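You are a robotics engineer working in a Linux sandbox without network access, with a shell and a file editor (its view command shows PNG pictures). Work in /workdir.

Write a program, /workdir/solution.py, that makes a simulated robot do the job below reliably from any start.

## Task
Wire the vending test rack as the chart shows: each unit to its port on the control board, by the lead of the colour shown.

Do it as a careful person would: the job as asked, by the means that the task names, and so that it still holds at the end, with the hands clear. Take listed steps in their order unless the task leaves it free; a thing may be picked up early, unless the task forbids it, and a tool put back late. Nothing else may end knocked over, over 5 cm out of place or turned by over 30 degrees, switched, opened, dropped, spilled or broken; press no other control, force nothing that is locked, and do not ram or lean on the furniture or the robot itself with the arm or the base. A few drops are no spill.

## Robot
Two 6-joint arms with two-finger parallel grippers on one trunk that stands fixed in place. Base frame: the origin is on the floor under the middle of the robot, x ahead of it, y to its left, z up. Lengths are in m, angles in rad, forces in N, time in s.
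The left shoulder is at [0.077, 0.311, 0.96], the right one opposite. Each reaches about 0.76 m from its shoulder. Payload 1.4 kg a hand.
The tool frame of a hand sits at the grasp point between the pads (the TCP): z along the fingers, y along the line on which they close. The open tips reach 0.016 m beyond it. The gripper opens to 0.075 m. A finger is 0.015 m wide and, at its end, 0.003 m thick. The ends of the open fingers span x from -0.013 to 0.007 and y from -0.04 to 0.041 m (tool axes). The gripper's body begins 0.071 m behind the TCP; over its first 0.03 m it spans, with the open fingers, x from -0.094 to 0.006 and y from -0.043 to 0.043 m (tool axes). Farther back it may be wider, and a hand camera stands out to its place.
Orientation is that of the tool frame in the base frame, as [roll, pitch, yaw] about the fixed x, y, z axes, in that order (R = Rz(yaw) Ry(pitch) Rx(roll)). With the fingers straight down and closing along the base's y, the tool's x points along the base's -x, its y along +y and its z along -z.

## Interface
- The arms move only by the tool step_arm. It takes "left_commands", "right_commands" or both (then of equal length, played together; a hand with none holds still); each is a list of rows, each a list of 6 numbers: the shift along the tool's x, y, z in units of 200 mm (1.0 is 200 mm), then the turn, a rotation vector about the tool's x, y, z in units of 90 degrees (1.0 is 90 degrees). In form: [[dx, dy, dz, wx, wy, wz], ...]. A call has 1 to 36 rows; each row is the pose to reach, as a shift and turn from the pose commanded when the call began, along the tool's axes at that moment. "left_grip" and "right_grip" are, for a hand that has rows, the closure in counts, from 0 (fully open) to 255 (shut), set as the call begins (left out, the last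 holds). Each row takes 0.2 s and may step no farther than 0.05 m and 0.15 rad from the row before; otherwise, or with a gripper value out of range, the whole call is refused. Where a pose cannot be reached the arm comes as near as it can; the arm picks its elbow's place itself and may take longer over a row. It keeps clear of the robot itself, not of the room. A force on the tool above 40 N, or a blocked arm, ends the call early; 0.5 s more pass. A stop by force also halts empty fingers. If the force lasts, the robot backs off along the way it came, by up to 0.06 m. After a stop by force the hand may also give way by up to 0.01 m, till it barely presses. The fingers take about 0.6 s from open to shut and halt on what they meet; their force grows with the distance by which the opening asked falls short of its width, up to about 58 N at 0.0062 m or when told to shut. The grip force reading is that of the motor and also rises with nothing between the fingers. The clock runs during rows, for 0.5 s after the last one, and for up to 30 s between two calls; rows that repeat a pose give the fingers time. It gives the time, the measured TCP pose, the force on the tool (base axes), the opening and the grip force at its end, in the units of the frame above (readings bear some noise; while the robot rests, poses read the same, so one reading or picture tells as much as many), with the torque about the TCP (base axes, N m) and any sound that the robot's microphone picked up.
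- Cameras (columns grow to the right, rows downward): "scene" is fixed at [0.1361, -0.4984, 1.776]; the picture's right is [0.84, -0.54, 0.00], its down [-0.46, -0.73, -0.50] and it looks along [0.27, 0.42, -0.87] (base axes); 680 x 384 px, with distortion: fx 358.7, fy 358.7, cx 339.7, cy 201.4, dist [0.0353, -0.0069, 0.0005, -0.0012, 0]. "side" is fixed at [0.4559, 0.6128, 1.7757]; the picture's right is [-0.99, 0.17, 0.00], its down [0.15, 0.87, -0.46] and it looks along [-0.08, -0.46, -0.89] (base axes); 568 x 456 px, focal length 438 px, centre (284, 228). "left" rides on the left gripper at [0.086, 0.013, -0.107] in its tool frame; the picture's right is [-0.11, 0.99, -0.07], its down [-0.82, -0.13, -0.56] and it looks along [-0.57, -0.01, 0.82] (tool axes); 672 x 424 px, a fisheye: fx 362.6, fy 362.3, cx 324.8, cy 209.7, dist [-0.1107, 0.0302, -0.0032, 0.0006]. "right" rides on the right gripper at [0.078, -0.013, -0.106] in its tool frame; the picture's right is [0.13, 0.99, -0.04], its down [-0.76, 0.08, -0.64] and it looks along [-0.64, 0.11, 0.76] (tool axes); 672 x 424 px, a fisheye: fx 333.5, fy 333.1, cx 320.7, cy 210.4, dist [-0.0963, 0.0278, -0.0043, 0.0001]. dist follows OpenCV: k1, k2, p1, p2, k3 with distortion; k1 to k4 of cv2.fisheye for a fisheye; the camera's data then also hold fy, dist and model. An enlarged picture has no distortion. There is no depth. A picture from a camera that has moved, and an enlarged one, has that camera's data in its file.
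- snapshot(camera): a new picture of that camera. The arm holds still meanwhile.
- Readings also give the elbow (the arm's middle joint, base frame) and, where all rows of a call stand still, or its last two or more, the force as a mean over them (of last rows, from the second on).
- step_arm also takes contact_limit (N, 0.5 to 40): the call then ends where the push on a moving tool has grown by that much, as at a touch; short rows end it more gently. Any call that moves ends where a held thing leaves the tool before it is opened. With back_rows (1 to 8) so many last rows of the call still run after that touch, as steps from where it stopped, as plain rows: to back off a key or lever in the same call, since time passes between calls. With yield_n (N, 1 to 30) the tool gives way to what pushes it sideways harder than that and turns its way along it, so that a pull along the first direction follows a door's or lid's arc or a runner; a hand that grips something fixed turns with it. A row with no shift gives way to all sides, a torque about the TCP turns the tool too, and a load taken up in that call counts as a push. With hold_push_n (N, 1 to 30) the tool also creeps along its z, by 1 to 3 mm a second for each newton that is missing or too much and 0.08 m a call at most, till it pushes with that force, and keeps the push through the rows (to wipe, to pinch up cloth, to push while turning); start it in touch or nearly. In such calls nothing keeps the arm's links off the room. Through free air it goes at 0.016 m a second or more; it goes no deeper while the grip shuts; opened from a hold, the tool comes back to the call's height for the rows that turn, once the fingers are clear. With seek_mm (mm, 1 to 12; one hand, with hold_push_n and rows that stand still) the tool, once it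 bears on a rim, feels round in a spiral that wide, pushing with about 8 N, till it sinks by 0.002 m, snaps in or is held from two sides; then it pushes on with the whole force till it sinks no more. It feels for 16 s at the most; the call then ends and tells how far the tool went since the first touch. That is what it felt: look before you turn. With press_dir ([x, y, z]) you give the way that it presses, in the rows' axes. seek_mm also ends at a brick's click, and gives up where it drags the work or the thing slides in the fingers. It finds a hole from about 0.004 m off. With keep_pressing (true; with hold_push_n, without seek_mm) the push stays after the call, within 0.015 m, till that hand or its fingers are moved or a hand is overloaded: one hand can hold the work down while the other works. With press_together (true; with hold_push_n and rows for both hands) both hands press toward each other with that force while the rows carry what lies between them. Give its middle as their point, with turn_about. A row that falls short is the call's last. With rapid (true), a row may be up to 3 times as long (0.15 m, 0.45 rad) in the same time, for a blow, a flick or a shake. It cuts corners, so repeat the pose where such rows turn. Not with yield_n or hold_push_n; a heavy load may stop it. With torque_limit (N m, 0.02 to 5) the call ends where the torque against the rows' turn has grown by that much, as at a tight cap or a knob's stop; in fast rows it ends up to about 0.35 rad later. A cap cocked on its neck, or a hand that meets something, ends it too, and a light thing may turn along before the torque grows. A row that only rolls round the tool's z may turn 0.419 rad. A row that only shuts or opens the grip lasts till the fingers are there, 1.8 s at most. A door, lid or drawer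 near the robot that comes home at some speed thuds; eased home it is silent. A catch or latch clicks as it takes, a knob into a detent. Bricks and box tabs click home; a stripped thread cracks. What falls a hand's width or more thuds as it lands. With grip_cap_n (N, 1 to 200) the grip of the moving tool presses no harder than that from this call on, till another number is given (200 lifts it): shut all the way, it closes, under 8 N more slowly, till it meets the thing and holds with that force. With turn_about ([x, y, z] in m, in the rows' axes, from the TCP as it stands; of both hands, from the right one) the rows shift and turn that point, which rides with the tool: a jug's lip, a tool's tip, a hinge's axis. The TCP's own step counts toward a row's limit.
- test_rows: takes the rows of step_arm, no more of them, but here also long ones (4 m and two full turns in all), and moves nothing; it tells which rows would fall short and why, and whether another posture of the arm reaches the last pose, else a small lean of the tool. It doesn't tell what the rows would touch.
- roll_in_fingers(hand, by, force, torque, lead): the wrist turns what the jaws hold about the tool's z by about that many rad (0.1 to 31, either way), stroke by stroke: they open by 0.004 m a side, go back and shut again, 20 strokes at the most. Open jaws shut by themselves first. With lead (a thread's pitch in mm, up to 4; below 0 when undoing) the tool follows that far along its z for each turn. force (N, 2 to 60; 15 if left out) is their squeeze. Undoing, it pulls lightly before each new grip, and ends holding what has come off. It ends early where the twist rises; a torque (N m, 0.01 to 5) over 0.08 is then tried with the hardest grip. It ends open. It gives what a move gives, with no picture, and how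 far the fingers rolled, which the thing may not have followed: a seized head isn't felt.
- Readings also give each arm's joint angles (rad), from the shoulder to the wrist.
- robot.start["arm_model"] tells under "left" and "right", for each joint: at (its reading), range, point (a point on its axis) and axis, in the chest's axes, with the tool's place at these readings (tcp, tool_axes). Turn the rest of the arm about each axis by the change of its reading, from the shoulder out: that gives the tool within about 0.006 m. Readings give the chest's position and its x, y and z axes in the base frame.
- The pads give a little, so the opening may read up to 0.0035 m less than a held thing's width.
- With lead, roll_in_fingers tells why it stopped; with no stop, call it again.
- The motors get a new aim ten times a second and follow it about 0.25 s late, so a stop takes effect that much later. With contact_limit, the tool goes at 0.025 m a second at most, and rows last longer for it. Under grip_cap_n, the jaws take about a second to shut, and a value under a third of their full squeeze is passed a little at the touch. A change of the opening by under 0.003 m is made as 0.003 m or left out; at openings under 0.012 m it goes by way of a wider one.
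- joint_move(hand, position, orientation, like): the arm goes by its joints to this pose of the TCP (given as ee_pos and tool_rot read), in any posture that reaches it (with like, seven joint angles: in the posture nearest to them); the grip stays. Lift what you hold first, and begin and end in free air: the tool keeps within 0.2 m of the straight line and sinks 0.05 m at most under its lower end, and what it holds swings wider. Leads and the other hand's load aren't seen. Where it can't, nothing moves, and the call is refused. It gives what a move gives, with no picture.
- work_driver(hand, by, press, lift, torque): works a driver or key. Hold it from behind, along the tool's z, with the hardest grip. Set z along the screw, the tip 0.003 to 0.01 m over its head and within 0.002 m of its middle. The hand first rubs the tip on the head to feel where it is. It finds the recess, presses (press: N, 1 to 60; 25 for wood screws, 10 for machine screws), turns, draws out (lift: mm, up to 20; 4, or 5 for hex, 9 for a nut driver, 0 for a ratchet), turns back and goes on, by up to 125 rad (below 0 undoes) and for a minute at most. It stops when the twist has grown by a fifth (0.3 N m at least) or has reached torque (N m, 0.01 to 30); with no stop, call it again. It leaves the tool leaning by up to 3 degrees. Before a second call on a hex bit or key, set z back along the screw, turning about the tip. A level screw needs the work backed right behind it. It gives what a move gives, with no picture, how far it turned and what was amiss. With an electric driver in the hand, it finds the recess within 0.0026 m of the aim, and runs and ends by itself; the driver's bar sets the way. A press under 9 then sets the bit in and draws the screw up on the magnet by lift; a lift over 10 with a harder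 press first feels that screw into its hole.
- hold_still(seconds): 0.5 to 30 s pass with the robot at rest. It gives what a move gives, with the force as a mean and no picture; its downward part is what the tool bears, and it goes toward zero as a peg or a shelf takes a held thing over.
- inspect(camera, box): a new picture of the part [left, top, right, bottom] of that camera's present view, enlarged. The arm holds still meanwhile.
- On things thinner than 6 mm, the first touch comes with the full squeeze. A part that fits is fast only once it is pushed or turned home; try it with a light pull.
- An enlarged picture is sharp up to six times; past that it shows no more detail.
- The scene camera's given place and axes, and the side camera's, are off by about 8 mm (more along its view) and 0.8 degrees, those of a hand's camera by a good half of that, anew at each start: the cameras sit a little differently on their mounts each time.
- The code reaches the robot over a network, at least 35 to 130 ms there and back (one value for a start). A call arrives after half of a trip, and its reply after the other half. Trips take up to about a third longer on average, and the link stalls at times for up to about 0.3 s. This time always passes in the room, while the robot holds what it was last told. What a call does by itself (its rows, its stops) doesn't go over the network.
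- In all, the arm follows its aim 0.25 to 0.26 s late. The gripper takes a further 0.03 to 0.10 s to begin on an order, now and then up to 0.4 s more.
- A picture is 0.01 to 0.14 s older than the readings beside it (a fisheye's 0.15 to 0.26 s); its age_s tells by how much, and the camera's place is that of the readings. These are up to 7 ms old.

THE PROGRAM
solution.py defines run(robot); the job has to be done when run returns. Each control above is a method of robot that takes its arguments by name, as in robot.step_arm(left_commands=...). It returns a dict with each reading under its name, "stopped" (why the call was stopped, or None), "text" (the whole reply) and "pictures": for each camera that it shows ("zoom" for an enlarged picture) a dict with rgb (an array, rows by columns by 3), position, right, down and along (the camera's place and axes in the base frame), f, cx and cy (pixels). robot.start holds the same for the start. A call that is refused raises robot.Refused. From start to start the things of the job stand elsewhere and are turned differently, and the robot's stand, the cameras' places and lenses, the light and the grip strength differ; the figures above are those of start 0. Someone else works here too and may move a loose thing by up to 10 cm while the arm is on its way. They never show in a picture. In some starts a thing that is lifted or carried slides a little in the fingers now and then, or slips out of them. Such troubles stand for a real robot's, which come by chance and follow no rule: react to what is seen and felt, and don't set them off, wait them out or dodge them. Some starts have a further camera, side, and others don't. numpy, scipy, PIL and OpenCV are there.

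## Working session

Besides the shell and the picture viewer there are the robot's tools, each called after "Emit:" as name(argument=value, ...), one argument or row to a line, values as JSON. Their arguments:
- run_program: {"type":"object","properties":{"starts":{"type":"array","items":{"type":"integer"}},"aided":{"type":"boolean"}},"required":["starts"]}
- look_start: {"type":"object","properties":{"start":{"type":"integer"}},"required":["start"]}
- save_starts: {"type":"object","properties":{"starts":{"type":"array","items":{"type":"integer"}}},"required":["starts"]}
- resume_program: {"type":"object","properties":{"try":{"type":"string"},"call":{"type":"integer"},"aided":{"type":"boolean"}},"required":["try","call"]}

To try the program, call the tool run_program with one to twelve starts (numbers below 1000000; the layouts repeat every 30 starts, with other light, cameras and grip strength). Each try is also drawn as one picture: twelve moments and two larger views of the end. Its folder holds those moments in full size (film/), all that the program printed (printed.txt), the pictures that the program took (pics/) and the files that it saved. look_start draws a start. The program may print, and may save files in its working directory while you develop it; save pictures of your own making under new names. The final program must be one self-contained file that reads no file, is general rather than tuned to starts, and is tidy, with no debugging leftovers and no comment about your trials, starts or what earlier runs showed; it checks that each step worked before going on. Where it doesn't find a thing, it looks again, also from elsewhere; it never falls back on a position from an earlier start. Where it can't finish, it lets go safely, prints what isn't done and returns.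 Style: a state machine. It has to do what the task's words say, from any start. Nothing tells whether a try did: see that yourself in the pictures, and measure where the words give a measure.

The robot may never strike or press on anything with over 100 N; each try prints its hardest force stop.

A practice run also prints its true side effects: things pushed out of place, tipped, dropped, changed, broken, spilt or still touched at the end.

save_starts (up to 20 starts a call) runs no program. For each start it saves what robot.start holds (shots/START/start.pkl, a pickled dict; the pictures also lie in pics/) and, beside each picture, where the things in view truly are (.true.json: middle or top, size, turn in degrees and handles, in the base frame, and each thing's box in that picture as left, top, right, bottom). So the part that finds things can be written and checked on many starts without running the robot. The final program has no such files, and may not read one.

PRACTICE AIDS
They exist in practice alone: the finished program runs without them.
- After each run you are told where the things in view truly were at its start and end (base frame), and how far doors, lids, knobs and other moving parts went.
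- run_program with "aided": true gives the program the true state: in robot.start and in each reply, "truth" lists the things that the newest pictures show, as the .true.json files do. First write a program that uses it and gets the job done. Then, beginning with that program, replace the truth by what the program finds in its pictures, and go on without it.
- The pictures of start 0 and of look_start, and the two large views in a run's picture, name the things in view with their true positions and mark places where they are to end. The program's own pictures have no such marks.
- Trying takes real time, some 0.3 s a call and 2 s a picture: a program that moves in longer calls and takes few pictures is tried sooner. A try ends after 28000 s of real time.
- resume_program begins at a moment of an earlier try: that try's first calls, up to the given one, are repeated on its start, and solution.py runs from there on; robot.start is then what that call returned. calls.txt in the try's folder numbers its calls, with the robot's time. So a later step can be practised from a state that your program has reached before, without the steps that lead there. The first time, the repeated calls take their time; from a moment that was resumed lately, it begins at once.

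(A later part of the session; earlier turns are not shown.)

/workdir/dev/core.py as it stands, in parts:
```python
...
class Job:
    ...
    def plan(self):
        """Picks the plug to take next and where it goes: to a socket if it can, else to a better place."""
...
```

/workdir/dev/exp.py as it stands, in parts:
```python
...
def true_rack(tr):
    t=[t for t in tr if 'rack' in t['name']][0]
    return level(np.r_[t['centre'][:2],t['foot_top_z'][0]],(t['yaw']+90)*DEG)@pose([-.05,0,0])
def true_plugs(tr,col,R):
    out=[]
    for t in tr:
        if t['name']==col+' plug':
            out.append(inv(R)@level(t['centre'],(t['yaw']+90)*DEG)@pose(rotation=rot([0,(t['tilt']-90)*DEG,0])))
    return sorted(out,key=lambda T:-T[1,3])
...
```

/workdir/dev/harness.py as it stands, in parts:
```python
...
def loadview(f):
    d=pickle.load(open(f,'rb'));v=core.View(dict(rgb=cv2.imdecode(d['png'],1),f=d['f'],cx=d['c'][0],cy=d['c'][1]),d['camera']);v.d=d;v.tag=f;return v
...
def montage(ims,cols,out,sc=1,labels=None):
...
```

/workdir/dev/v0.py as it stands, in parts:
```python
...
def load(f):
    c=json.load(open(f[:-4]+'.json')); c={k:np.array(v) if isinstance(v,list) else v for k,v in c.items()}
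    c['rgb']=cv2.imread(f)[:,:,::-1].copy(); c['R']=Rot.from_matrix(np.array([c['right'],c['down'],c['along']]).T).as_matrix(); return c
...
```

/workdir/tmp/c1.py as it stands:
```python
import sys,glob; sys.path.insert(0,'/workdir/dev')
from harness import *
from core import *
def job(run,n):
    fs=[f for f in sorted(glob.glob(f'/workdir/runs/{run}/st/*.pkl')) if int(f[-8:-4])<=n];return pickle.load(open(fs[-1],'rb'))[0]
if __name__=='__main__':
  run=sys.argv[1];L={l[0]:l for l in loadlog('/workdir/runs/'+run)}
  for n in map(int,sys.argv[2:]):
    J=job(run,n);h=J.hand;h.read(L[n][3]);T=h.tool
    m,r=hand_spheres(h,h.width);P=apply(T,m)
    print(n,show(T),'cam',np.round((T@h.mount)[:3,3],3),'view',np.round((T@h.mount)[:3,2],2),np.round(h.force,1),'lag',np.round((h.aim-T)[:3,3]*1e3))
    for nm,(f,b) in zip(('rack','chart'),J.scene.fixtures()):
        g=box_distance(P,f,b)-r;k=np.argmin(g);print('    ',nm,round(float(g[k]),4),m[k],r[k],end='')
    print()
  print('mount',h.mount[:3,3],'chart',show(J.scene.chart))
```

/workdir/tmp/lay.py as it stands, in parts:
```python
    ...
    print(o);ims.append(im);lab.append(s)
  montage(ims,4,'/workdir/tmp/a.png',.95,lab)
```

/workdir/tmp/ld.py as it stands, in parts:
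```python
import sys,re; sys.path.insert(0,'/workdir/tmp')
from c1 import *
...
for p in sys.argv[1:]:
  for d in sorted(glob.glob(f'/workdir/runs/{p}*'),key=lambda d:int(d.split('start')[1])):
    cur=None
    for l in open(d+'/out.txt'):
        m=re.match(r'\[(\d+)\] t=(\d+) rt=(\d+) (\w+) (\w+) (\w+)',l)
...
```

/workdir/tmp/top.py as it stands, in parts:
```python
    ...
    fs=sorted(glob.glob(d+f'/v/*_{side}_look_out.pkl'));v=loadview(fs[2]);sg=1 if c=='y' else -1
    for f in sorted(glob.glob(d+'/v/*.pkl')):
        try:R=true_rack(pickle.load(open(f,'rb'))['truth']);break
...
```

```bash
cd /workdir; cat > tmp/ev.py <<'E'
import sys,re; sys.path.insert(0,'/workdir/tmp')
from c1 import *
ims=[];lab=[]
for p in sys.argv[2:]:
  for d in sorted(glob.glob(f'/workdir/runs/{p}*'),key=lambda d:int(d.split('start')[1])):
    L=[re.sub(r' +',' ',re.sub(r'( r?t=\d+|rpy)','',l.rstrip())).replace('[ ','[').replace(' ]',']') for l in open(d+'/out.txt')]
    for i,l in enumerate(L):
        m=re.match(r'\[(\d+)\] (\w+) (\w+) (\w+)',l)
        if m and m[2]=='PLAN':plan=l;k=i
        if m and m[2]==sys.argv[1] and i-k<22:
            f=[f for f in sorted(glob.glob(d+'/v/*.pkl')) if int(f.split('/')[-1][:4])<=int(m[1])][-1]
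            print(d.split('start')[1],plan[:120]);print('    ',' |'.join(x[:75] for x in L[i-2:i]))
            ims.append(loadview(f).rgb);lab.append(d.split('start')[1]+' '+f.split('/')[-1][:-4])
montage(ims,5,'/workdir/tmp/a.png',.48,lab)
E
python3 tmp/ev.py WITHDRAW 028; cp tmp/a.png tmp/b.png;  python3 tmp/ev.py RECOVER 028; python3 -c "
import cv2,numpy as np;cv2.imwrite('/workdir/tmp/a.png',np.vstack([cv2.imread('/workdir/tmp/b.png'),cv2.imread('/workdir/tmp/a.png')]))"
```

```text
6 [595] PLAN white None ([121.9 -252.1 9.] [0. 7. -13.], [169. -403.8 7.] [0. 0. -20.])
     [595] PICK white C | confirm ([210.3 -394.3 1.2] [0.2 -0.4 -16.5], 0.23)
20 [202] PLAN yellow BILLS ([190.7 411.2 7.] [0. 0. 42.], [237. 358.7 7.] [0. 0. 42.])
      confirm ([239.7 358.1 5.9] [-0. -0.3 41.5], 0.78) | settle True [0.5 0.7 0.5]
20 [274] PLAN yellow None ([-57.1 307. 22.] [-0. -6. 12.], [-66.3 302.5 7.] [0. 0. 57.])
     [274] PICK yellow COINS | confirm ([-26.7 315.2 6.7] [4. 0.9 12.8], 0.22)
23 [182] PLAN yellow BILLS ([118.8 391.9 7.] [0. 0. 36.], [160.9 335.1 7.] [0. 0. 36.])
      confirm ([160. 331.7 4.2] [0.1 0. 35.9], 0.86) | settle True [-0.7 0. -3.4]
24 [458] PLAN red MOTOR ([-103.7 -160.8 11.] [0. -18. 72.], [-14.6 -279.8 45.] [-0. -1. 0.])
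     [458] PICK red D | confirm ([-101.2 -161.2 5.4] [-1.9 3.9 81.9], 0.33)
25 [296] PLAN white None ([-72.9 -164.9 11.] [0. -23. -178.], [-69. -226. 7.] [0. 0. 176.])
     [296] PICK white C | confirm ([-74.3 -164.8 8.] [1.1 -2. 25.8], 0.32)
28 [416] PLAN red None ([-53.4 -191.7 8.] [0. 0. 170.], [-69.9 -234.3 7.] [0. 0. 174.])
     [416] PICK red D | confirm ([-52.5 -189.2 7.] [0. 0. -9.9], 0.00)
3 [534] PLAN yellow None ([-64.5 257. 9.] [0. -12. 38.], [-12.2 65.9 44.] [0. 0. -1.])
     [558] ALIGN yellow COINS | measure_hold True w 0.017 [-12.9 -0.2 8.] [179.7 54.1 -179.7]
3 [565] PLAN yellow None ([-67.6 263. 9.] [-0. -12. 40.], [-12.2 65.9 44.] [0. 0. -1.])
     [576] ALIGN yellow COINS | measure_hold True w 0.017 [-11.1 -0.2 8.2] [-179.4 54.1 -179.5]
20 [300] PLAN yellow COINS ([-57.1 307. 22.] [-0. -6. 12.], [-66.3 302.5 7.] [0. 0. 57.])
     [311] ALIGN yellow COINS | measure_hold True w 0.0172 [-1. 0.1 0.4] [-179.4 47.5 -178.8]
20 [355] PLAN yellow B ([-57.4 244. 12.] [0. 13. 153.], [-13.6 66.4 45.] [0. 0. 0.])
     [366] ALIGN yellow COINS | measure_hold False w 0.0132 [-10.3 0. 11.] [180. 40. 180.]
24 [464] PLAN red D ([-103.7 -160.8 11.] [0. -18. 72.], [-14.6 -279.8 45.] [-0. -1. 0.])
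     [476] ALIGN red D | measure_hold True w 0.0129 [-5.3 -0.4 6.9] [-179.7 55.4 179.2]
25 [303] PLAN white C ([-72.9 -164.9 11.] [0. -23. -178.], [-69. -226. 7.] [0. 0. 176.])
     [314] ALIGN white C | measure_hold False w 0.0126 [-10.3 0. 11.] [180. 40. 180.]
```

View /workdir/tmp/a.png

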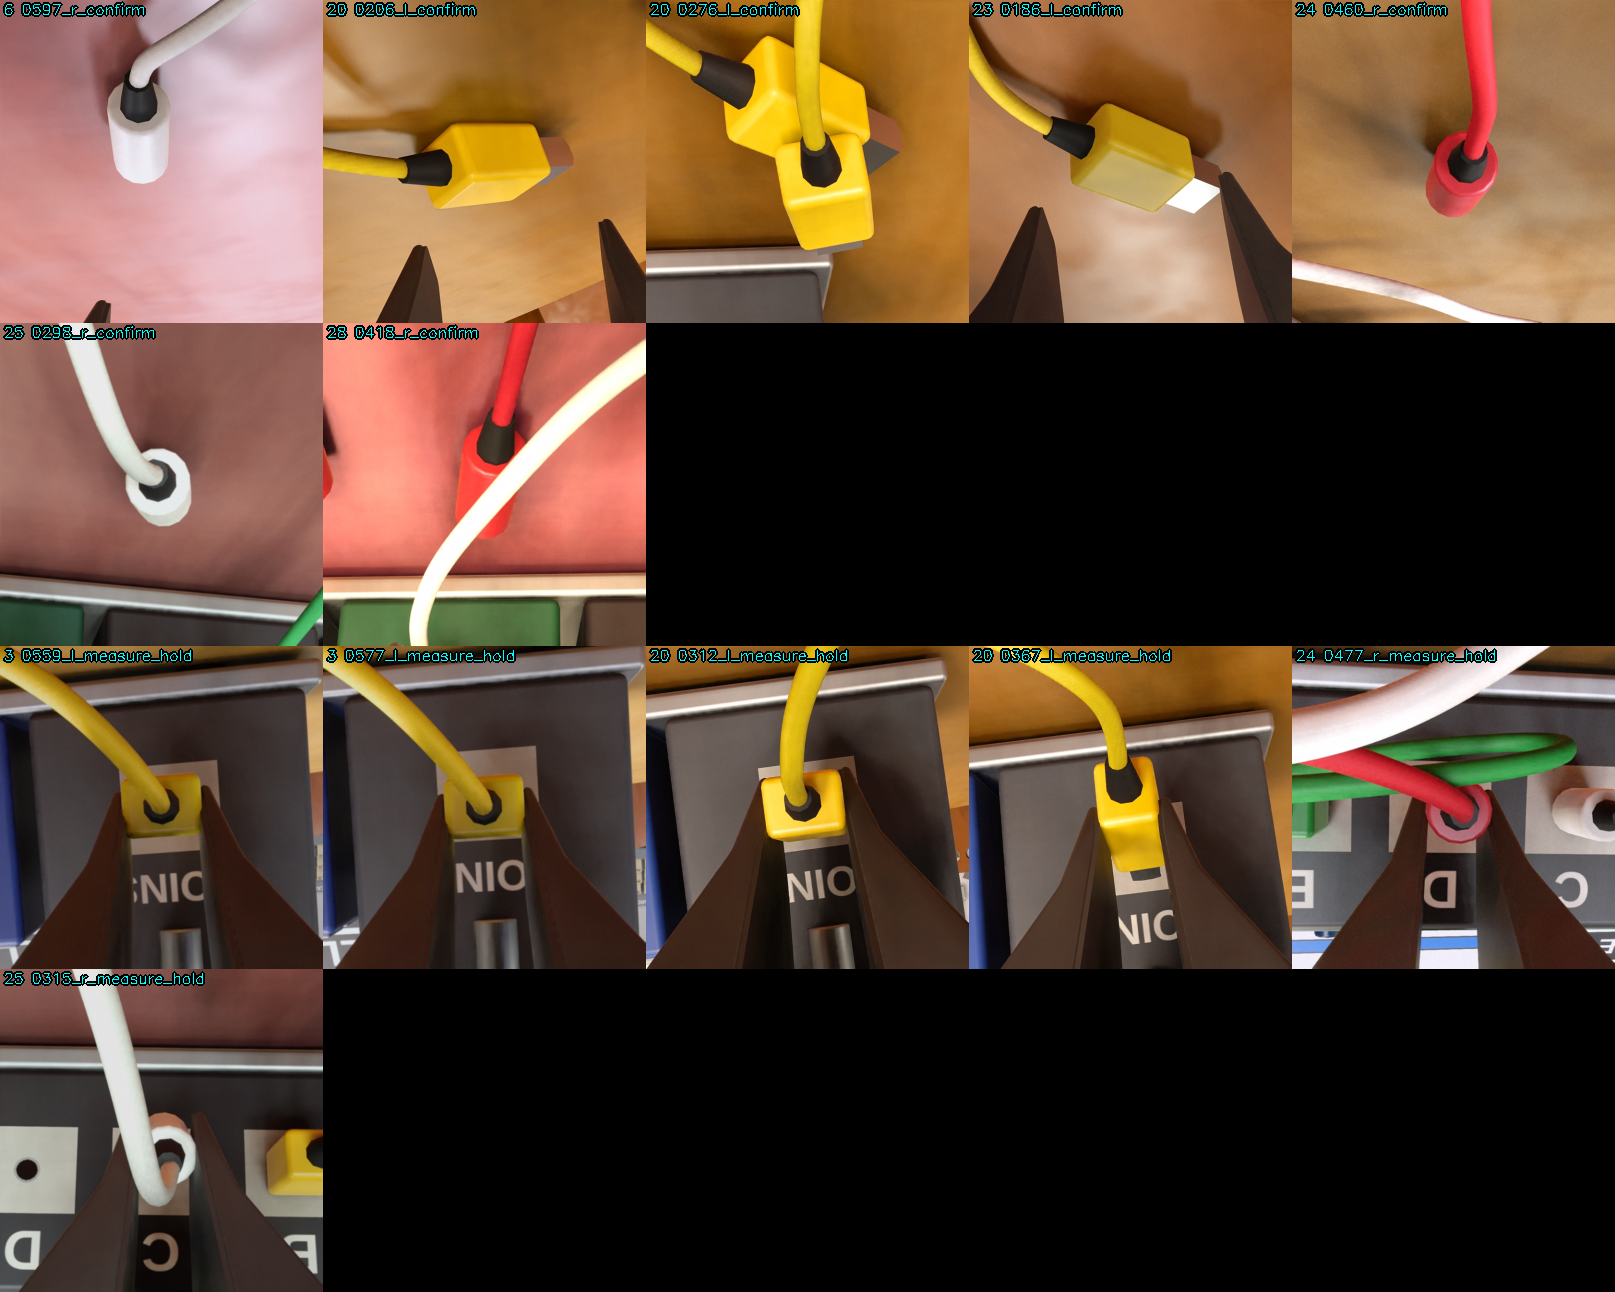

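```bash
cd /workdir; cat > tmp/dg.py <<'E'
import sys,re; sys.path.insert(0,'/workdir/tmp')
from c1 import *
from exp import true_rack,true_plugs
for d in sorted(glob.glob('/workdir/runs/027*')):
    R=None
    for f in sorted(glob.glob(d+'/v/*.pkl')):
        v=pickle.load(open(f,'rb'));tr=v['truth'] or []
        if R is None and any('rack' in t['name'] for t in tr):R=true_rack(tr)
        if f.endswith('_run.pkl'):
            c='yellow' if '_l_' in f else 'white';print(d[-7:],c,np.round(v['tool'][:3,3]*1e3),[np.round((p-v['tool'])[:3,3]*1e3) for p in true_plugs(tr,c,R)])
E
python3 tmp/dg.py; grep -h plan_grasp runs/028*/out.txt | grep -v None | sed -E 's/.*twist +rpy\[([^]]*)\].*open ([0-9.]*).*/\1 \2/' | awk '{print $3,$4}' | sed 's/^-//' | sort | uniq -c | tr '\n' ';'; sed -n 1,98p dev/p3_chart.py | grep -n -A22 'def find_table'
```

```text
_start0 yellow [ -6. 393. 441.] [array([ -36.,   23., -338.]), array([ 13.,  -1., -12.])]
_start0 white [  94. -415.  406.] [array([ -29.,   10., -361.]), array([ 17.,  -8., -10.])]
_start1 yellow [-101.  362.  441.] [array([ -49.,    8., -323.]), array([12.,  1., -9.])]
start15 yellow [105. 414. 416.] [array([ -66.,   11., -350.]), array([ -1.,  -1., -15.])]
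start15 white [ -37. -378.  440.] [array([  5.,   0., -14.]), array([ -61.,  -16., -362.])]
start29 yellow [ 92. 410. 402.] [array([ 7., -2., -7.]), array([ -34.,  -27., -355.])]
start29 white [ -16. -377.  440.] [array([  2.,   1., -16.]), array([ -84.,  -38., -360.])]
_start3 yellow [-27. 358. 439.] [array([ 10.,  -2., -11.]), array([ -45.,  -11., -333.])]
_start3 white [  97. -418.  415.] [array([  35.,   20., -408.]), array([  -9.,    9., -407.])]
_start8 yellow [ 98. 412. 410.] [array([ -60.,    3., -345.]), array([ 0., -2., -9.])]
_start8 white [ 100. -417.  411.] [array([  7.,  -2., -13.]), array([ -65.,   -3., -386.])]
      1 0. 0.026;      1 0. 0.027;     41 0. 0.036;     71 0. 0.040;      9 12. 0.036;      6 12. 0.040;      1 20. 0.026;      2 24. 0.027;     10 24. 0.036;      6 24. 0.040;      1 35. 0.040;      3 45. 0.036;      3 45. 0.040;81:def find_table(views):
82-    """The middle and the radius of the round table, whose top is warmer in colour than the floor."""
83-    grid = np.moveaxis(np.mgrid[-0.6:1.3:0.005, -1:1:0.005, 0:1][..., 0], 0, -1)
84-    slope = np.zeros(grid.shape[:2] + (2,), np.float32)
85-    for view in views:
86-        pixels = view.project(grid)
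87-        warmth = cv2.GaussianBlur(sample(view.tint("table"), pixels), (0, 0), 1.5)
88-        slope += np.stack(np.gradient(warmth), -1) * ndimage.minimum_filter(view.holds(pixels), 7)[..., None]
89-    turns = np.linspace(0, 2 * np.pi, 90, endpoint=False)
90-    spokes = np.stack([np.cos(turns), np.sin(turns)], 1)
91-    best = np.array([0.35, 0.0, 0.6])
92-    for span, step in (([0.2, 0.24, 0.12], 0.015), ([0.015] * 3, 0.003)):
93-        circles = best + np.array(list(itertools.product(*[np.arange(-reach, reach + 1e-6, step) for reach in span])))
94-        edge = (circles[:, None, :2] + circles[:, None, 2:] * spokes - grid[0, 0, :2]) / 0.005
95-        best = circles[np.argmin((sample(slope, edge[..., ::-1]) * spokes).sum((1, 2)))]
96-    return best[:2], best[2]
97-
98-
```

```bash
cd /workdir && wc -l dev/p*.py && cat dev/p5_arm.py
```

```text
  173 dev/p1_geom.py
  147 dev/p2_rack.py
   98 dev/p3_chart.py
  221 dev/p4_plug.py
  255 dev/p5_arm.py
   79 dev/p6_scene.py
  185 dev/p7_hand.py
  432 dev/p8_job.py
 1590 total
# ---------------------------------------------------------------------------------------------- the arms

OPEN = 0.075
JOINT_GIVE = np.array([0, 0.04, 0.025, 0.02, 0, 0])
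STIFFNESS = np.array([80.0, 80.0, 80.0, 10.0, 10.0, 10.0])
CAMERA_FIELD = np.array([0.85, 0.62])
FINGERTIPS = np.array([[0.004, -0.039, 0.016], [0.004, 0.039, 0.016]])


class Chain:
    """Forward and inverse kinematics of one arm, for many poses at once."""

    def __init__(self, model, chest):
        self.used = [k for k, axis in enumerate(model["axis"]) if norm(np.array(axis)) > 0.5]
        self.rest = np.array(model["at"])[self.used]
        self.low, self.high = np.array(model["range"])[self.used].T
        self.points = apply(chest, np.array(model["point"])[self.used])
        self.axes = unit(np.array(model["axis"])[self.used]) @ chest[:3, :3].T
        self.tool = chest @ pose(model["tcp"], Rotation.from_matrix(np.array(model["tool_axes"]).T).as_matrix())

    def forward(self, angles):
        """Tool poses, joint places and joint axes for rows of joint angles."""
        R, shift = np.tile(np.eye(3), (len(angles), 1, 1)), np.zeros((len(angles), 3))
        places, axes = [], []
        for point, axis, turn in zip(self.points, self.axes, (angles - self.rest).T):
            places.append(R @ point + shift)
            axes.append(R @ axis)
            K = np.cross(np.eye(3), axis)
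            R = R @ (np.eye(3) + np.sin(turn)[:, None, None] * K + (1 - np.cos(turn))[:, None, None] * (K @ K))
            shift = places[-1] - R @ point
        tools = np.tile(np.eye(4), (len(angles), 1, 1))
        tools[:, :3, :3], tools[:, :3, 3] = R, shift
        return tools @ self.tool, np.stack(places, 1), np.stack(axes, 1)

    def sag(self, angles):
        """How far each joint gives under the hand's weight."""
        tools, places, axes = self.forward(angles)
        weight_at = (places[:, -1] + tools[:, :3, 3]) / 2
        return (np.cross(weight_at[:, None] - places, -UP) * axes).sum(2) * JOINT_GIVE

    def solve(self, targets, margin=0.0, near=None):
        """Joint angles for tool poses, and whether each is reached with the elbow bent and off the limits."""
        targets = np.array(targets).reshape(-1, 4, 4)
        upper_arm, forearm = unit(np.diff(self.points[1:4], axis=0))
        low, high = self.low + margin, self.high - margin
        low[2] = self.rest[2] - np.arccos(upper_arm @ forearm) + max(0.03, 0.1 + 3 * margin)
        angles = np.broadcast_to(np.clip(self.rest if near is None else near, low, high), (len(targets), 6))
        for _ in range(40):
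            tools, places, axes = self.forward(angles)
            shift = targets[:, :3, 3] - tools[:, :3, 3]
            turn = rotvec(targets[:, :3, :3] @ tools[:, :3, :3].transpose(0, 2, 1))
            error = np.concatenate([shift, 0.25 * turn], 1)
            Jt = np.concatenate([np.cross(axes, tools[:, None, :3, 3] - places), 0.25 * axes], 2)
            damping = (1e-5 + 0.02 * norm(error))[:, None, None] * np.eye(6)
            for _ in range(2):
                step = np.linalg.solve(Jt @ Jt.transpose(0, 2, 1) + damping, Jt @ error[..., None])[..., 0]
                Jt[np.where(step < 0, angles <= low, angles >= high)] = 0
            angles = np.clip(angles + step * np.minimum(1, 0.5 / (norm(step) + 1e-9))[:, None], low, high)
            if norm(step).max() < 2e-5:
                break
        return angles, norm(error) < 1e-3


def picture_pose(picture):
    axes = np.array([picture["right"], picture["down"], picture["along"]], float).T
    return pose(picture["position"], Rotation.from_matrix(axes).as_matrix())


class Arm:
    """One arm with its camera. All poses that go in and out are the hand's true ones, in the rack's frame.

    They differ from the readings by the joints' offsets and sag; the offsets and the rack's place are learnt
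    from sights of the rack.
    """

    def __init__(self, robot, name):
        self.robot, self.name, self.partner = robot, name, None
        self.side = 1 if name == "left" else -1
        start = robot.start
        self.chain = Chain(start["arm_model"][name], pose(start["chest position"], np.array(start["chest axes"]).T))
        self.base, self.offsets, self.snaps = np.eye(4), np.zeros(6), 0
        self.read(start)
        self.command = self.angles.copy()
        self.lens = {key: value for key, value in start["pictures"][name].items() if key != "rgb"}
        self.given_mount = inv(self.reading) @ picture_pose(self.lens)
        self.mount = self.given_mount.copy()

    def read(self, reply):
        rotation = Rotation.from_euler("xyz", reply[self.name + "_tool_rot"]).as_matrix()
        self.angles = np.array(reply[self.name + "_joint angles"])[self.chain.used]
        self.take_reading(pose(reply[self.name + "_ee_pos"], rotation))
        self.force = self.base[:3, :3] @ reply[self.name + "_contact_force"]
        self.width = reply[self.name + "_width"]
        self.listen(reply)

    def listen(self, reply):
        self.snaps += "snap" in (reply.get("heard") or "")

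    def take_reading(self, reading):
        self.reading = reading
        self.angles = self.chain.solve(reading, -0.2, self.angles)[0][0]

    def true_pose(self, angles):
        angles = np.atleast_2d(angles)
        return self.base @ self.chain.forward(angles + self.offsets + self.chain.sag(angles))[0]

    def solve(self, poses, margin=0.03):
        """The motor angles that put the hand at each pose, and whether the arm can take them."""
        true_angles, reached = self.chain.solve(inv(self.base) @ np.array(poses), -0.1)
        angles = true_angles - self.offsets
        angles -= self.chain.sag(angles - self.chain.sag(angles))
        allowed, within = self.chain.solve(self.chain.forward(angles)[0], margin, angles + 1e-3)
        return allowed, reached & within

    @property
    def tool(self):
        return self.true_pose(self.angles)[0]

    @property
    def aim(self):
        return self.true_pose(self.command)[0]

    @property
    def lag(self):
        return norm((self.aim - self.tool)[:3, 3])

    @property
    def shoulder(self):
        return apply(self.base, self.chain.points[1])

    def anchor(self, rack):
        """Takes up a sight of the rack at this pose, so that the hand is placed rightly against it."""
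        tool = self.tool
        place = apply(inv(rack), tool[:3, 3])
        self.base = level(place, -heading_of(rack)) @ pose(-tool[:3, 3]) @ self.base

    def calibrate(self, sights):
        """Fits the rack's place and the joints' offsets to pairs of motor angles and camera poses."""
        angles, cameras = (np.array(column) for column in zip(*sights))
        rough = cameras[0] @ inv(self.chain.forward(angles[:1])[0][0] @ self.mount)
        mount = self.mount
        spread = np.r_[0.004, 0.004, 1e-4, 0.01, 0.01, 0.06, 0.06, 0.06, [0.001] * 3, [0.008] * 3]

        def misfit(x):
            self.base = level(x[:3], x[3]) @ pose(rotation=rot([x[4], x[5], 0]))
            self.offsets, self.mount = x[6:12], nudged(mount, x[12:18])
            errors = [np.r_[difference(T @ self.mount, camera)] for T, camera in zip(self.true_pose(angles), cameras)]
            return np.r_[(errors / np.repeat([0.0015, 0.004], 3)).ravel(), x[4:] / spread]

        fit = least_squares(misfit, np.r_[rough[:3, 3], heading_of(rough), np.zeros(14)], loss="soft_l1")
        return np.median(np.abs(misfit(fit.x))) < 2

    def centre_camera(self, views):
        """Corrects the camera's place on the hand by the open fingertips, which stay dark in all the views."""
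        brightest = cv2.GaussianBlur(np.max([view.rgb.max(2) for view in views], 0), (0, 0), 0.7)
        view = View(dict(rgb=views[0].rgb, f=views[0].f, cx=views[0].centre[0], cy=views[0].centre[1]), self.mount)
        span = 0.1 * view.f
        across, ahead = np.meshgrid(np.arange(-span, span, 0.25), np.arange(-1.5 * span, span, 0.25))
        tips = []
        for tip in FINGERTIPS:
            pixel = view.project(tip)
            forward = unit(pixel - view.project(tip + [0, 0.003 * np.sign(tip[1]), -0.02]))
            grid = pixel + ahead[..., None] * forward + across[..., None] * [-forward[1], forward[0]]
            patch = sample(brightest, grid)
            dark, light = np.percentile(patch, [2, 60])
            labels, count = ndimage.label(patch < 0.55 * dark + 0.45 * light)
            if not count:
                return False
            finger = labels == 1 + np.argmax(np.bincount(labels.ravel())[1:])
            tips.append(grid[finger & (ahead > ahead[finger].max() - 0.005 * view.f)].mean(0))
        fit = least_squares(lambda shift: (view.project(FINGERTIPS - shift) - tips).ravel(), np.zeros(3))
        if norm(fit.x) > 0.016 or norm(fit.fun) > 0.012 * view.f:
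            return False
        self.mount = shifted(self.mount, fit.x)
        return True

    def within_reach(self, T):
        """This pose, drawn toward the shoulder as far as it takes to reach it."""
        inward = unit((self.shoulder - T[:3, 3]) * [1, 1, 0])
        poses = [shifted(T, inward * shift) for shift in np.arange(0, 0.25, 0.01)]
        return poses[np.argmax(self.solve(poses)[1])]

    def drive(self, path, width=None, **options):
        """Runs through motor angles, with a row for each or more. Gives why the robot stopped early, or None."""
        if width is not None:
            options[self.name + "_grip"] = int(round(255 * (1 - width / OPEN)))
        path = np.array([self.command, *path])
        poses = self.chain.forward(path)[0]
        path = np.concatenate([np.linspace(path[k], path[k + 1], 1 + len(between(*poses[k:k + 2], 0.045, 0.14)))[1:]
                               for k in range(len(path) - 1)])
        for first in range(0, len(path), 36):
            part = path[first:first + 36]
            steps = inv(self.chain.forward(self.command[None])[0][0]) @ self.chain.forward(part)[0]
            rows = [[*map(float, T[:3, 3] / 0.2), *map(float, rotvec(T[:3, :3]) / (np.pi / 2))] for T in steps]
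            reply = self.robot.step_arm(**{self.name + "_commands": rows}, **options)
            self.read(reply)
            self.command = part[-1]
            if reply["stopped"]:
                self.partner.read(reply)
                self.command, self.partner.command = self.angles, self.partner.angles
                return reply["stopped"]
        return None

    def move(self, *waypoints, step=0.04, rest=0, **options):
        """Goes along straight lines through the waypoints and stands for rest rows."""
        poses = route([self.aim, *waypoints], step)
        return self.drive(self.solve(poses + poses[-1:] * rest, 0.01)[0], **options)

    def grip(self, width):
        self.drive([self.command] * 3, width=width)

    def correct(self, target, step=0.015):
        """Goes to a pose close by, allowing for how far friction leaves the hand from its aim."""
        shift, turn = difference(self.tool, self.aim)
        share = 1 / max(1, norm(shift) / 0.008, norm(turn) / 0.04)
        self.move(pose(target[:3, 3] + share * shift, rot(share * turn) @ target[:3, :3]), step=step, rest=1)

    def settle(self, target, within):
        """Corrects till the hand rests this near to a pose. False if something holds it back."""
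        for _ in range(3):
            self.correct(target)
            if norm((target - self.tool)[:3, 3]) < within or self.lag > 0.014:
                break
        return norm((target - self.tool)[:3, 3]) < within + 0.005

    def loaded(self, target, point, force):
        """The motor angles at which the soft joints hold the hand at a pose while a point of it exerts a force."""
        angles = self.solve([target], 0.01)[0][0]
        _, places, axes = self.chain.forward((angles + self.offsets)[None])
        leverage = np.cross(axes[0], apply(inv(self.base), point) - places[0]) @ self.base[:3, :3].T
        return angles + leverage @ force / STIFFNESS

    def look(self, target, half_width):
        """A picture round a point; half_width is the tangent of half the angle that it spans."""
        local = apply(inv(self.tool @ self.mount), target)
        wanted = local[:2] / max(local[2], 1e-3)
        middle = np.clip(wanted, -CAMERA_FIELD, CAMERA_FIELD)
        off = norm(unit(np.r_[wanted, 1]) - unit(np.r_[middle, 1]))
        return self.picture(middle, max(half_width, min(half_width + off, 0.7)))

    def picture(self, middle, half_width):
        lens = self.lens
        K = np.array([[lens["f"], 0, lens["cx"]], [0, lens.get("fy", lens["f"]), lens["cy"]], [0, 0, 1]])
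        ends = np.add(middle, [[[-half_width, 0], [half_width, 0]]])
        (left, row_a), (right, row_b) = cv2.fisheye.distortPoints(ends, K, np.array(lens["dist"], float))[0]
        row = int(np.clip((row_a + row_b) / 2, 8, 415))
        left = int(np.clip(left, 0, 640))
        box = [left, row - 8, int(np.clip(right, left + 24, 672)), row + 8]
        reply = self.robot.inspect(camera=self.name, box=box)
        picture = reply["pictures"]["zoom"]
        self.listen(reply)
        self.take_reading(picture_pose(picture) @ inv(self.given_mount))
        return View(picture, self.tool @ self.mount)
```

```bash
cd /workdir && cat dev/p7_hand.py
```

```text
# ---------------------------------------------------------------------------------------------- what a hand can do

def hold_at(lean):
    """The hand's pose against a plug that it holds by the rear of the body, with the fingertips off the table."""
    return pose([-0.016 * np.sin(lean), 0, 0.016 * np.cos(lean) - 0.0013], tool_axes(0, lean))


class Grasp:
    def __init__(self, plug, twist, hold, opening):
        self.plug, self.twist, self.hold, self.opening = plug, twist, hold, opening

    def tool(self):
        return level(self.plug[:3, 3], heading_of(self.plug)) @ self.twist @ self.hold


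class Hand(Arm):
    """An arm that knows the scene and keeps clear of it."""

    def __init__(self, robot, name, scene):
        super().__init__(robot, name)
        self.scene = scene
        self.hold = self.off_rack = None
        self.failed_grasps = []

    @property
    def held(self):
        return self.tool @ inv(self.hold)

    def mirrored(self, x, y, z, heading, lean):
        """A pose given for the left hand (angles in degrees), as this hand takes it on its own side."""
        return self.within_reach(pose([x, self.side * y, z], tool_axes(self.side * heading * DEG, lean * DEG)))

    def travel(self, target, step=0.04, **options):
        """Goes to a pose, rising as far as it takes to pass over what is in the way."""
        ends, ways = np.array([self.aim, target]), []
        gaps = self.scene.room(self, ends, self.width)
        for height in (0, 0.08, 0.12, 0.16, 0.2, 0.25, 0.3):
            raised = [self.within_reach(shifted(T, UP * max(0, height - T[2, 3]))) for T in ends]
            poses = np.array(route([ends[0], *raised, target], 0.015))
            from_ends = norm(poses[:, None, :3, 3] - ends[:, :3, 3])
            wanted = np.minimum(0.025, (gaps - 0.003 + 0.1 * from_ends).min(1))
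            ways.append((min(0, (self.scene.room(self, poses, self.width) - wanted).min()), raised))
            if ways[-1][0] == 0:
                break
        return self.move(*max(ways, key=lambda way: way[0])[1], target, step=step, **options)

    def park(self):
        place = self.base @ pose([0.28, 0.45 * self.side, 1.0], tool_axes(0, 20 * DEG))
        if norm(np.r_[difference(self.aim, place)]) > 0.05:
            self.travel(place)

    def close_up(self, plug):
        distance = norm(plug[:3, 3] - (self.tool @ self.mount)[:3, 3])
        return self.look(plug[:3, 3], np.clip(0.04 / distance, 0.16, 0.3))

    def confirm(self, lead, plug, reach=0.015):
        """A closer look at a plug that should lie about here. Gives its pose and how sure that is."""
        guesses = [level([*plug[:2, 3], PLUG_HEIGHT], heading_of(plug) + turn * DEG) for turn in (0, -15, 15)]
        return lying_plug(self.close_up(plug), lead.colour, lead.shape, guesses, reach)

    def plan_grasp(self, plug, width, others, leans, yaws, goals, tilts=(0, -13, 13)):
        """The best grasp on a plug with which the hand can bring it to a goal (the earlier ones are preferred),
        and that goal; or None. Grasps like those that have failed are shunned."""
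        holds = np.array([hold_at(lean * DEG) for lean in leans])
        ends = (np.array(goals) @ holds[:, None]).reshape(-1, 4, 4)
        served = (self.solve(ends)[1] & (self.scene.room(self, ends, width) > 0.001)).reshape(len(holds), -1)
        choices = np.array(list(itertools.product(np.flatnonzero(served.any(1)), yaws, tilts)))
        if not len(choices):
            return None
        for opening in width + np.array([0.022, 0.013]):
            grasps = [Grasp(plug, pose(rotation=rot(UP * yaw * DEG) @ rot(AHEAD * tilt * DEG)), holds[k], opening)
                      for k, yaw, tilt in choices]
            tools = np.array([grasp.tool() for grasp in grasps])
            room = np.min([self.scene.room(self, [shifted(T, UP * rise) for T in tools], opening, others)
                           for rise in (0, 0.03, 0.06)], 0)
            goal = served.argmax(1)[choices[:, 0]]
            askew = np.abs(wrap(2 * choices[:, 1] * DEG)) / 2 + np.abs(choices[:, 2]) * DEG
            cost = 0.1 * choices[:, 0] + askew + 0.3 * goal + 2 * (np.abs(choices[:, 1]) > 90)
            cost = cost - 80 * np.minimum(room, 0.014) + 0.5 * ~self.solve(tools, 0.1)[1]
            for failed in self.failed_near(plug):
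                cost += np.exp(-(norm(rotvec(tools[:, :3, :3] @ failed[:3, :3].T)) / 0.2) ** 2)
            cost[(room < 0.004) | ~self.solve(tools, 0.045)[1]] = np.inf
            if np.isfinite(cost.min()):
                return grasps[np.argmin(cost)], goals[goal[np.argmin(cost)]]
        return None

    def failed_near(self, plug):
        return [tool for tool in self.failed_grasps if norm((tool - plug)[:2, 3]) < 0.02]

    def has_plug(self, shape):
        return 0.0105 < self.width < shape.width + 0.0015

    def measure_hold(self, lead):
        """Looks how the plug sits in the fingers. False if it is not seen there."""
        if not self.has_plug(lead.shape):
            return False
        view = self.close_up(self.held)
        plug, score = held_plug(view, lead.colour, lead.shape, self.held)
        if score < 0.42 or filling(view, lead.colour, lead.shape, plug) < 0.25:
            return False
        self.hold = inv(plug) @ self.tool
        return True

    def can_insert(self):
        """The plug sits so that fingers, gripper and camera stay clear when it goes home."""
        return self.hold[0, 3] < -0.003 and 31 * DEG < np.arcsin(self.hold[0, 2]) < 54 * DEG

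    def pull(self, *waypoints):
        """Draws a lead along in short stages. False as soon as it holds the hand back."""
        for stage in route([self.aim, *waypoints], 0.045):
            if self.move(stage, step=0.025) or self.lag > 0.028:
                return False
        return True

    def press(self, plug, force, sideways=0.0):
        """Pushes the held plug ahead with this force. Bearing down as well keeps the rack's ends from sliding,
        and the arm's aim near the hand."""
        on_feet = force * (0.5 + 0.5 * abs(plug[1, 3]) / FOOT_Y)
        least = max(0.1 * force * (force > 9), (on_feet - SLIDING_FORCE) / FOOT_FRICTION)
        for down in np.arange(least, least + 13):
            angles = self.loaded(plug @ self.hold, plug[:3, 3] + BODY_HALF * AHEAD, [force, sideways, -down])
            if norm((self.true_pose(angles)[0] - self.tool)[:3, 3]) < 0.16 or down > 0.55 * force:
                break
        return self.drive([(self.command + angles) / 2, angles, angles])

    def tip_rack(self, way):
        """Pushes the rack's top away (1) or draws it nearer (-1) till two of its feet are just off the table."""
        if way > 0:
            touch, lift = pose(FRONT_TOP, tool_axes(0, 62 * DEG)) @ pose([0, 0, -0.016]), 0.3
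        else:
            hooks = [pose(REAR_TOPS[self.name], tool_axes(0, lean * DEG)) @ pose([-0.006, 0, 0.01])
                     for lean in range(14, 45, 3)]
            reached = self.solve([shifted(hook, 0.012 * AHEAD) for hook in hooks], 0.15)[1]
            touch = hooks[np.argmax(reached) if reached.any() else -1]
            lift = min(0, np.tan(22 * DEG - np.arcsin(touch[0, 2])))
        self.off_rack = shifted(touch, (-0.022 if way > 0 else 0.012) * AHEAD)
        self.travel(shifted(self.off_rack, 0.04 * UP), width=0.012)
        self.move(self.off_rack, shifted(touch, 0.006 * way * AHEAD), step=0.012, rest=1)
        touch = shifted(touch, (self.tool - touch)[0, 3] * AHEAD)
        force, gone = 7.0, 0.0
        while True:
            target = shifted(touch, [way * (gone + 0.002), 0, (0.7 + 0.2 * way) * gone])
            enough = gone > 0.016 or force > 21
            angles = self.loaded(target, target[:3, 3], (0.8 if enough else 1) * force * np.array([way, 0, lift]))
            if self.drive([angles] * 2) or enough:
                return
            before, gone = gone, way * (self.tool - touch)[0, 3]
            force += gone - before < 0.0025

    def lower_rack(self):
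        if self.off_rack is not None:
            self.drive(np.linspace(self.command, self.solve([self.off_rack], 0.01)[0][0], 18))
            self.off_rack = None
            self.move(shifted(self.aim, 0.06 * UP), step=0.02)
            self.park()

    def tug(self):
        """Pulls a caught lead away from the rack's corner, with care. True once it gives."""
        rotation, force = self.aim[:3, :3], 5.0
        for _ in range(24):
            place = self.tool[:3, 3]
            way = unit(place - [0.08, 0.3 * self.side, 0])
            stopped = self.drive([self.loaded(pose(place + 0.002 * way, rotation), place, force * way)] * 3)
            gained = (self.tool[:3, 3] - place) @ way
            force += 1.5 * (gained < 0.006)
            if stopped or force > 14 or self.lag < 0.015:
                break
        free = not stopped and self.lag < 0.015
        self.move(pose(self.tool[:3, 3], rotation))
        return free

    def in_socket(self, lead, socket):
        """The pose of this lead's plug in a socket, or None if none is seen there."""
        view, home = self.close_up(seat(socket)), seat(socket)
        guesses = [shifted(home, -AHEAD * out) for out in (0, 0.004, 0.008)]
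        score, plug = match_plug(view, lead.colour, lead.shape, guesses, 0.003)
        plug, support = fit_plug(view, lead.colour, lead.shape, plug, home, np.r_[0.01, 0.001, 1e-4, [0.02] * 3])
        return plug if min(score, support) > 0.3 and filling(view, lead.colour, lead.shape, plug) > 0.4 else None

    def let_go(self, retreat):
        self.grip(min(OPEN, self.width + 0.014))
        self.hold = None
        self.move(shifted(self.aim, retreat), step=0.015, rest=1)
```

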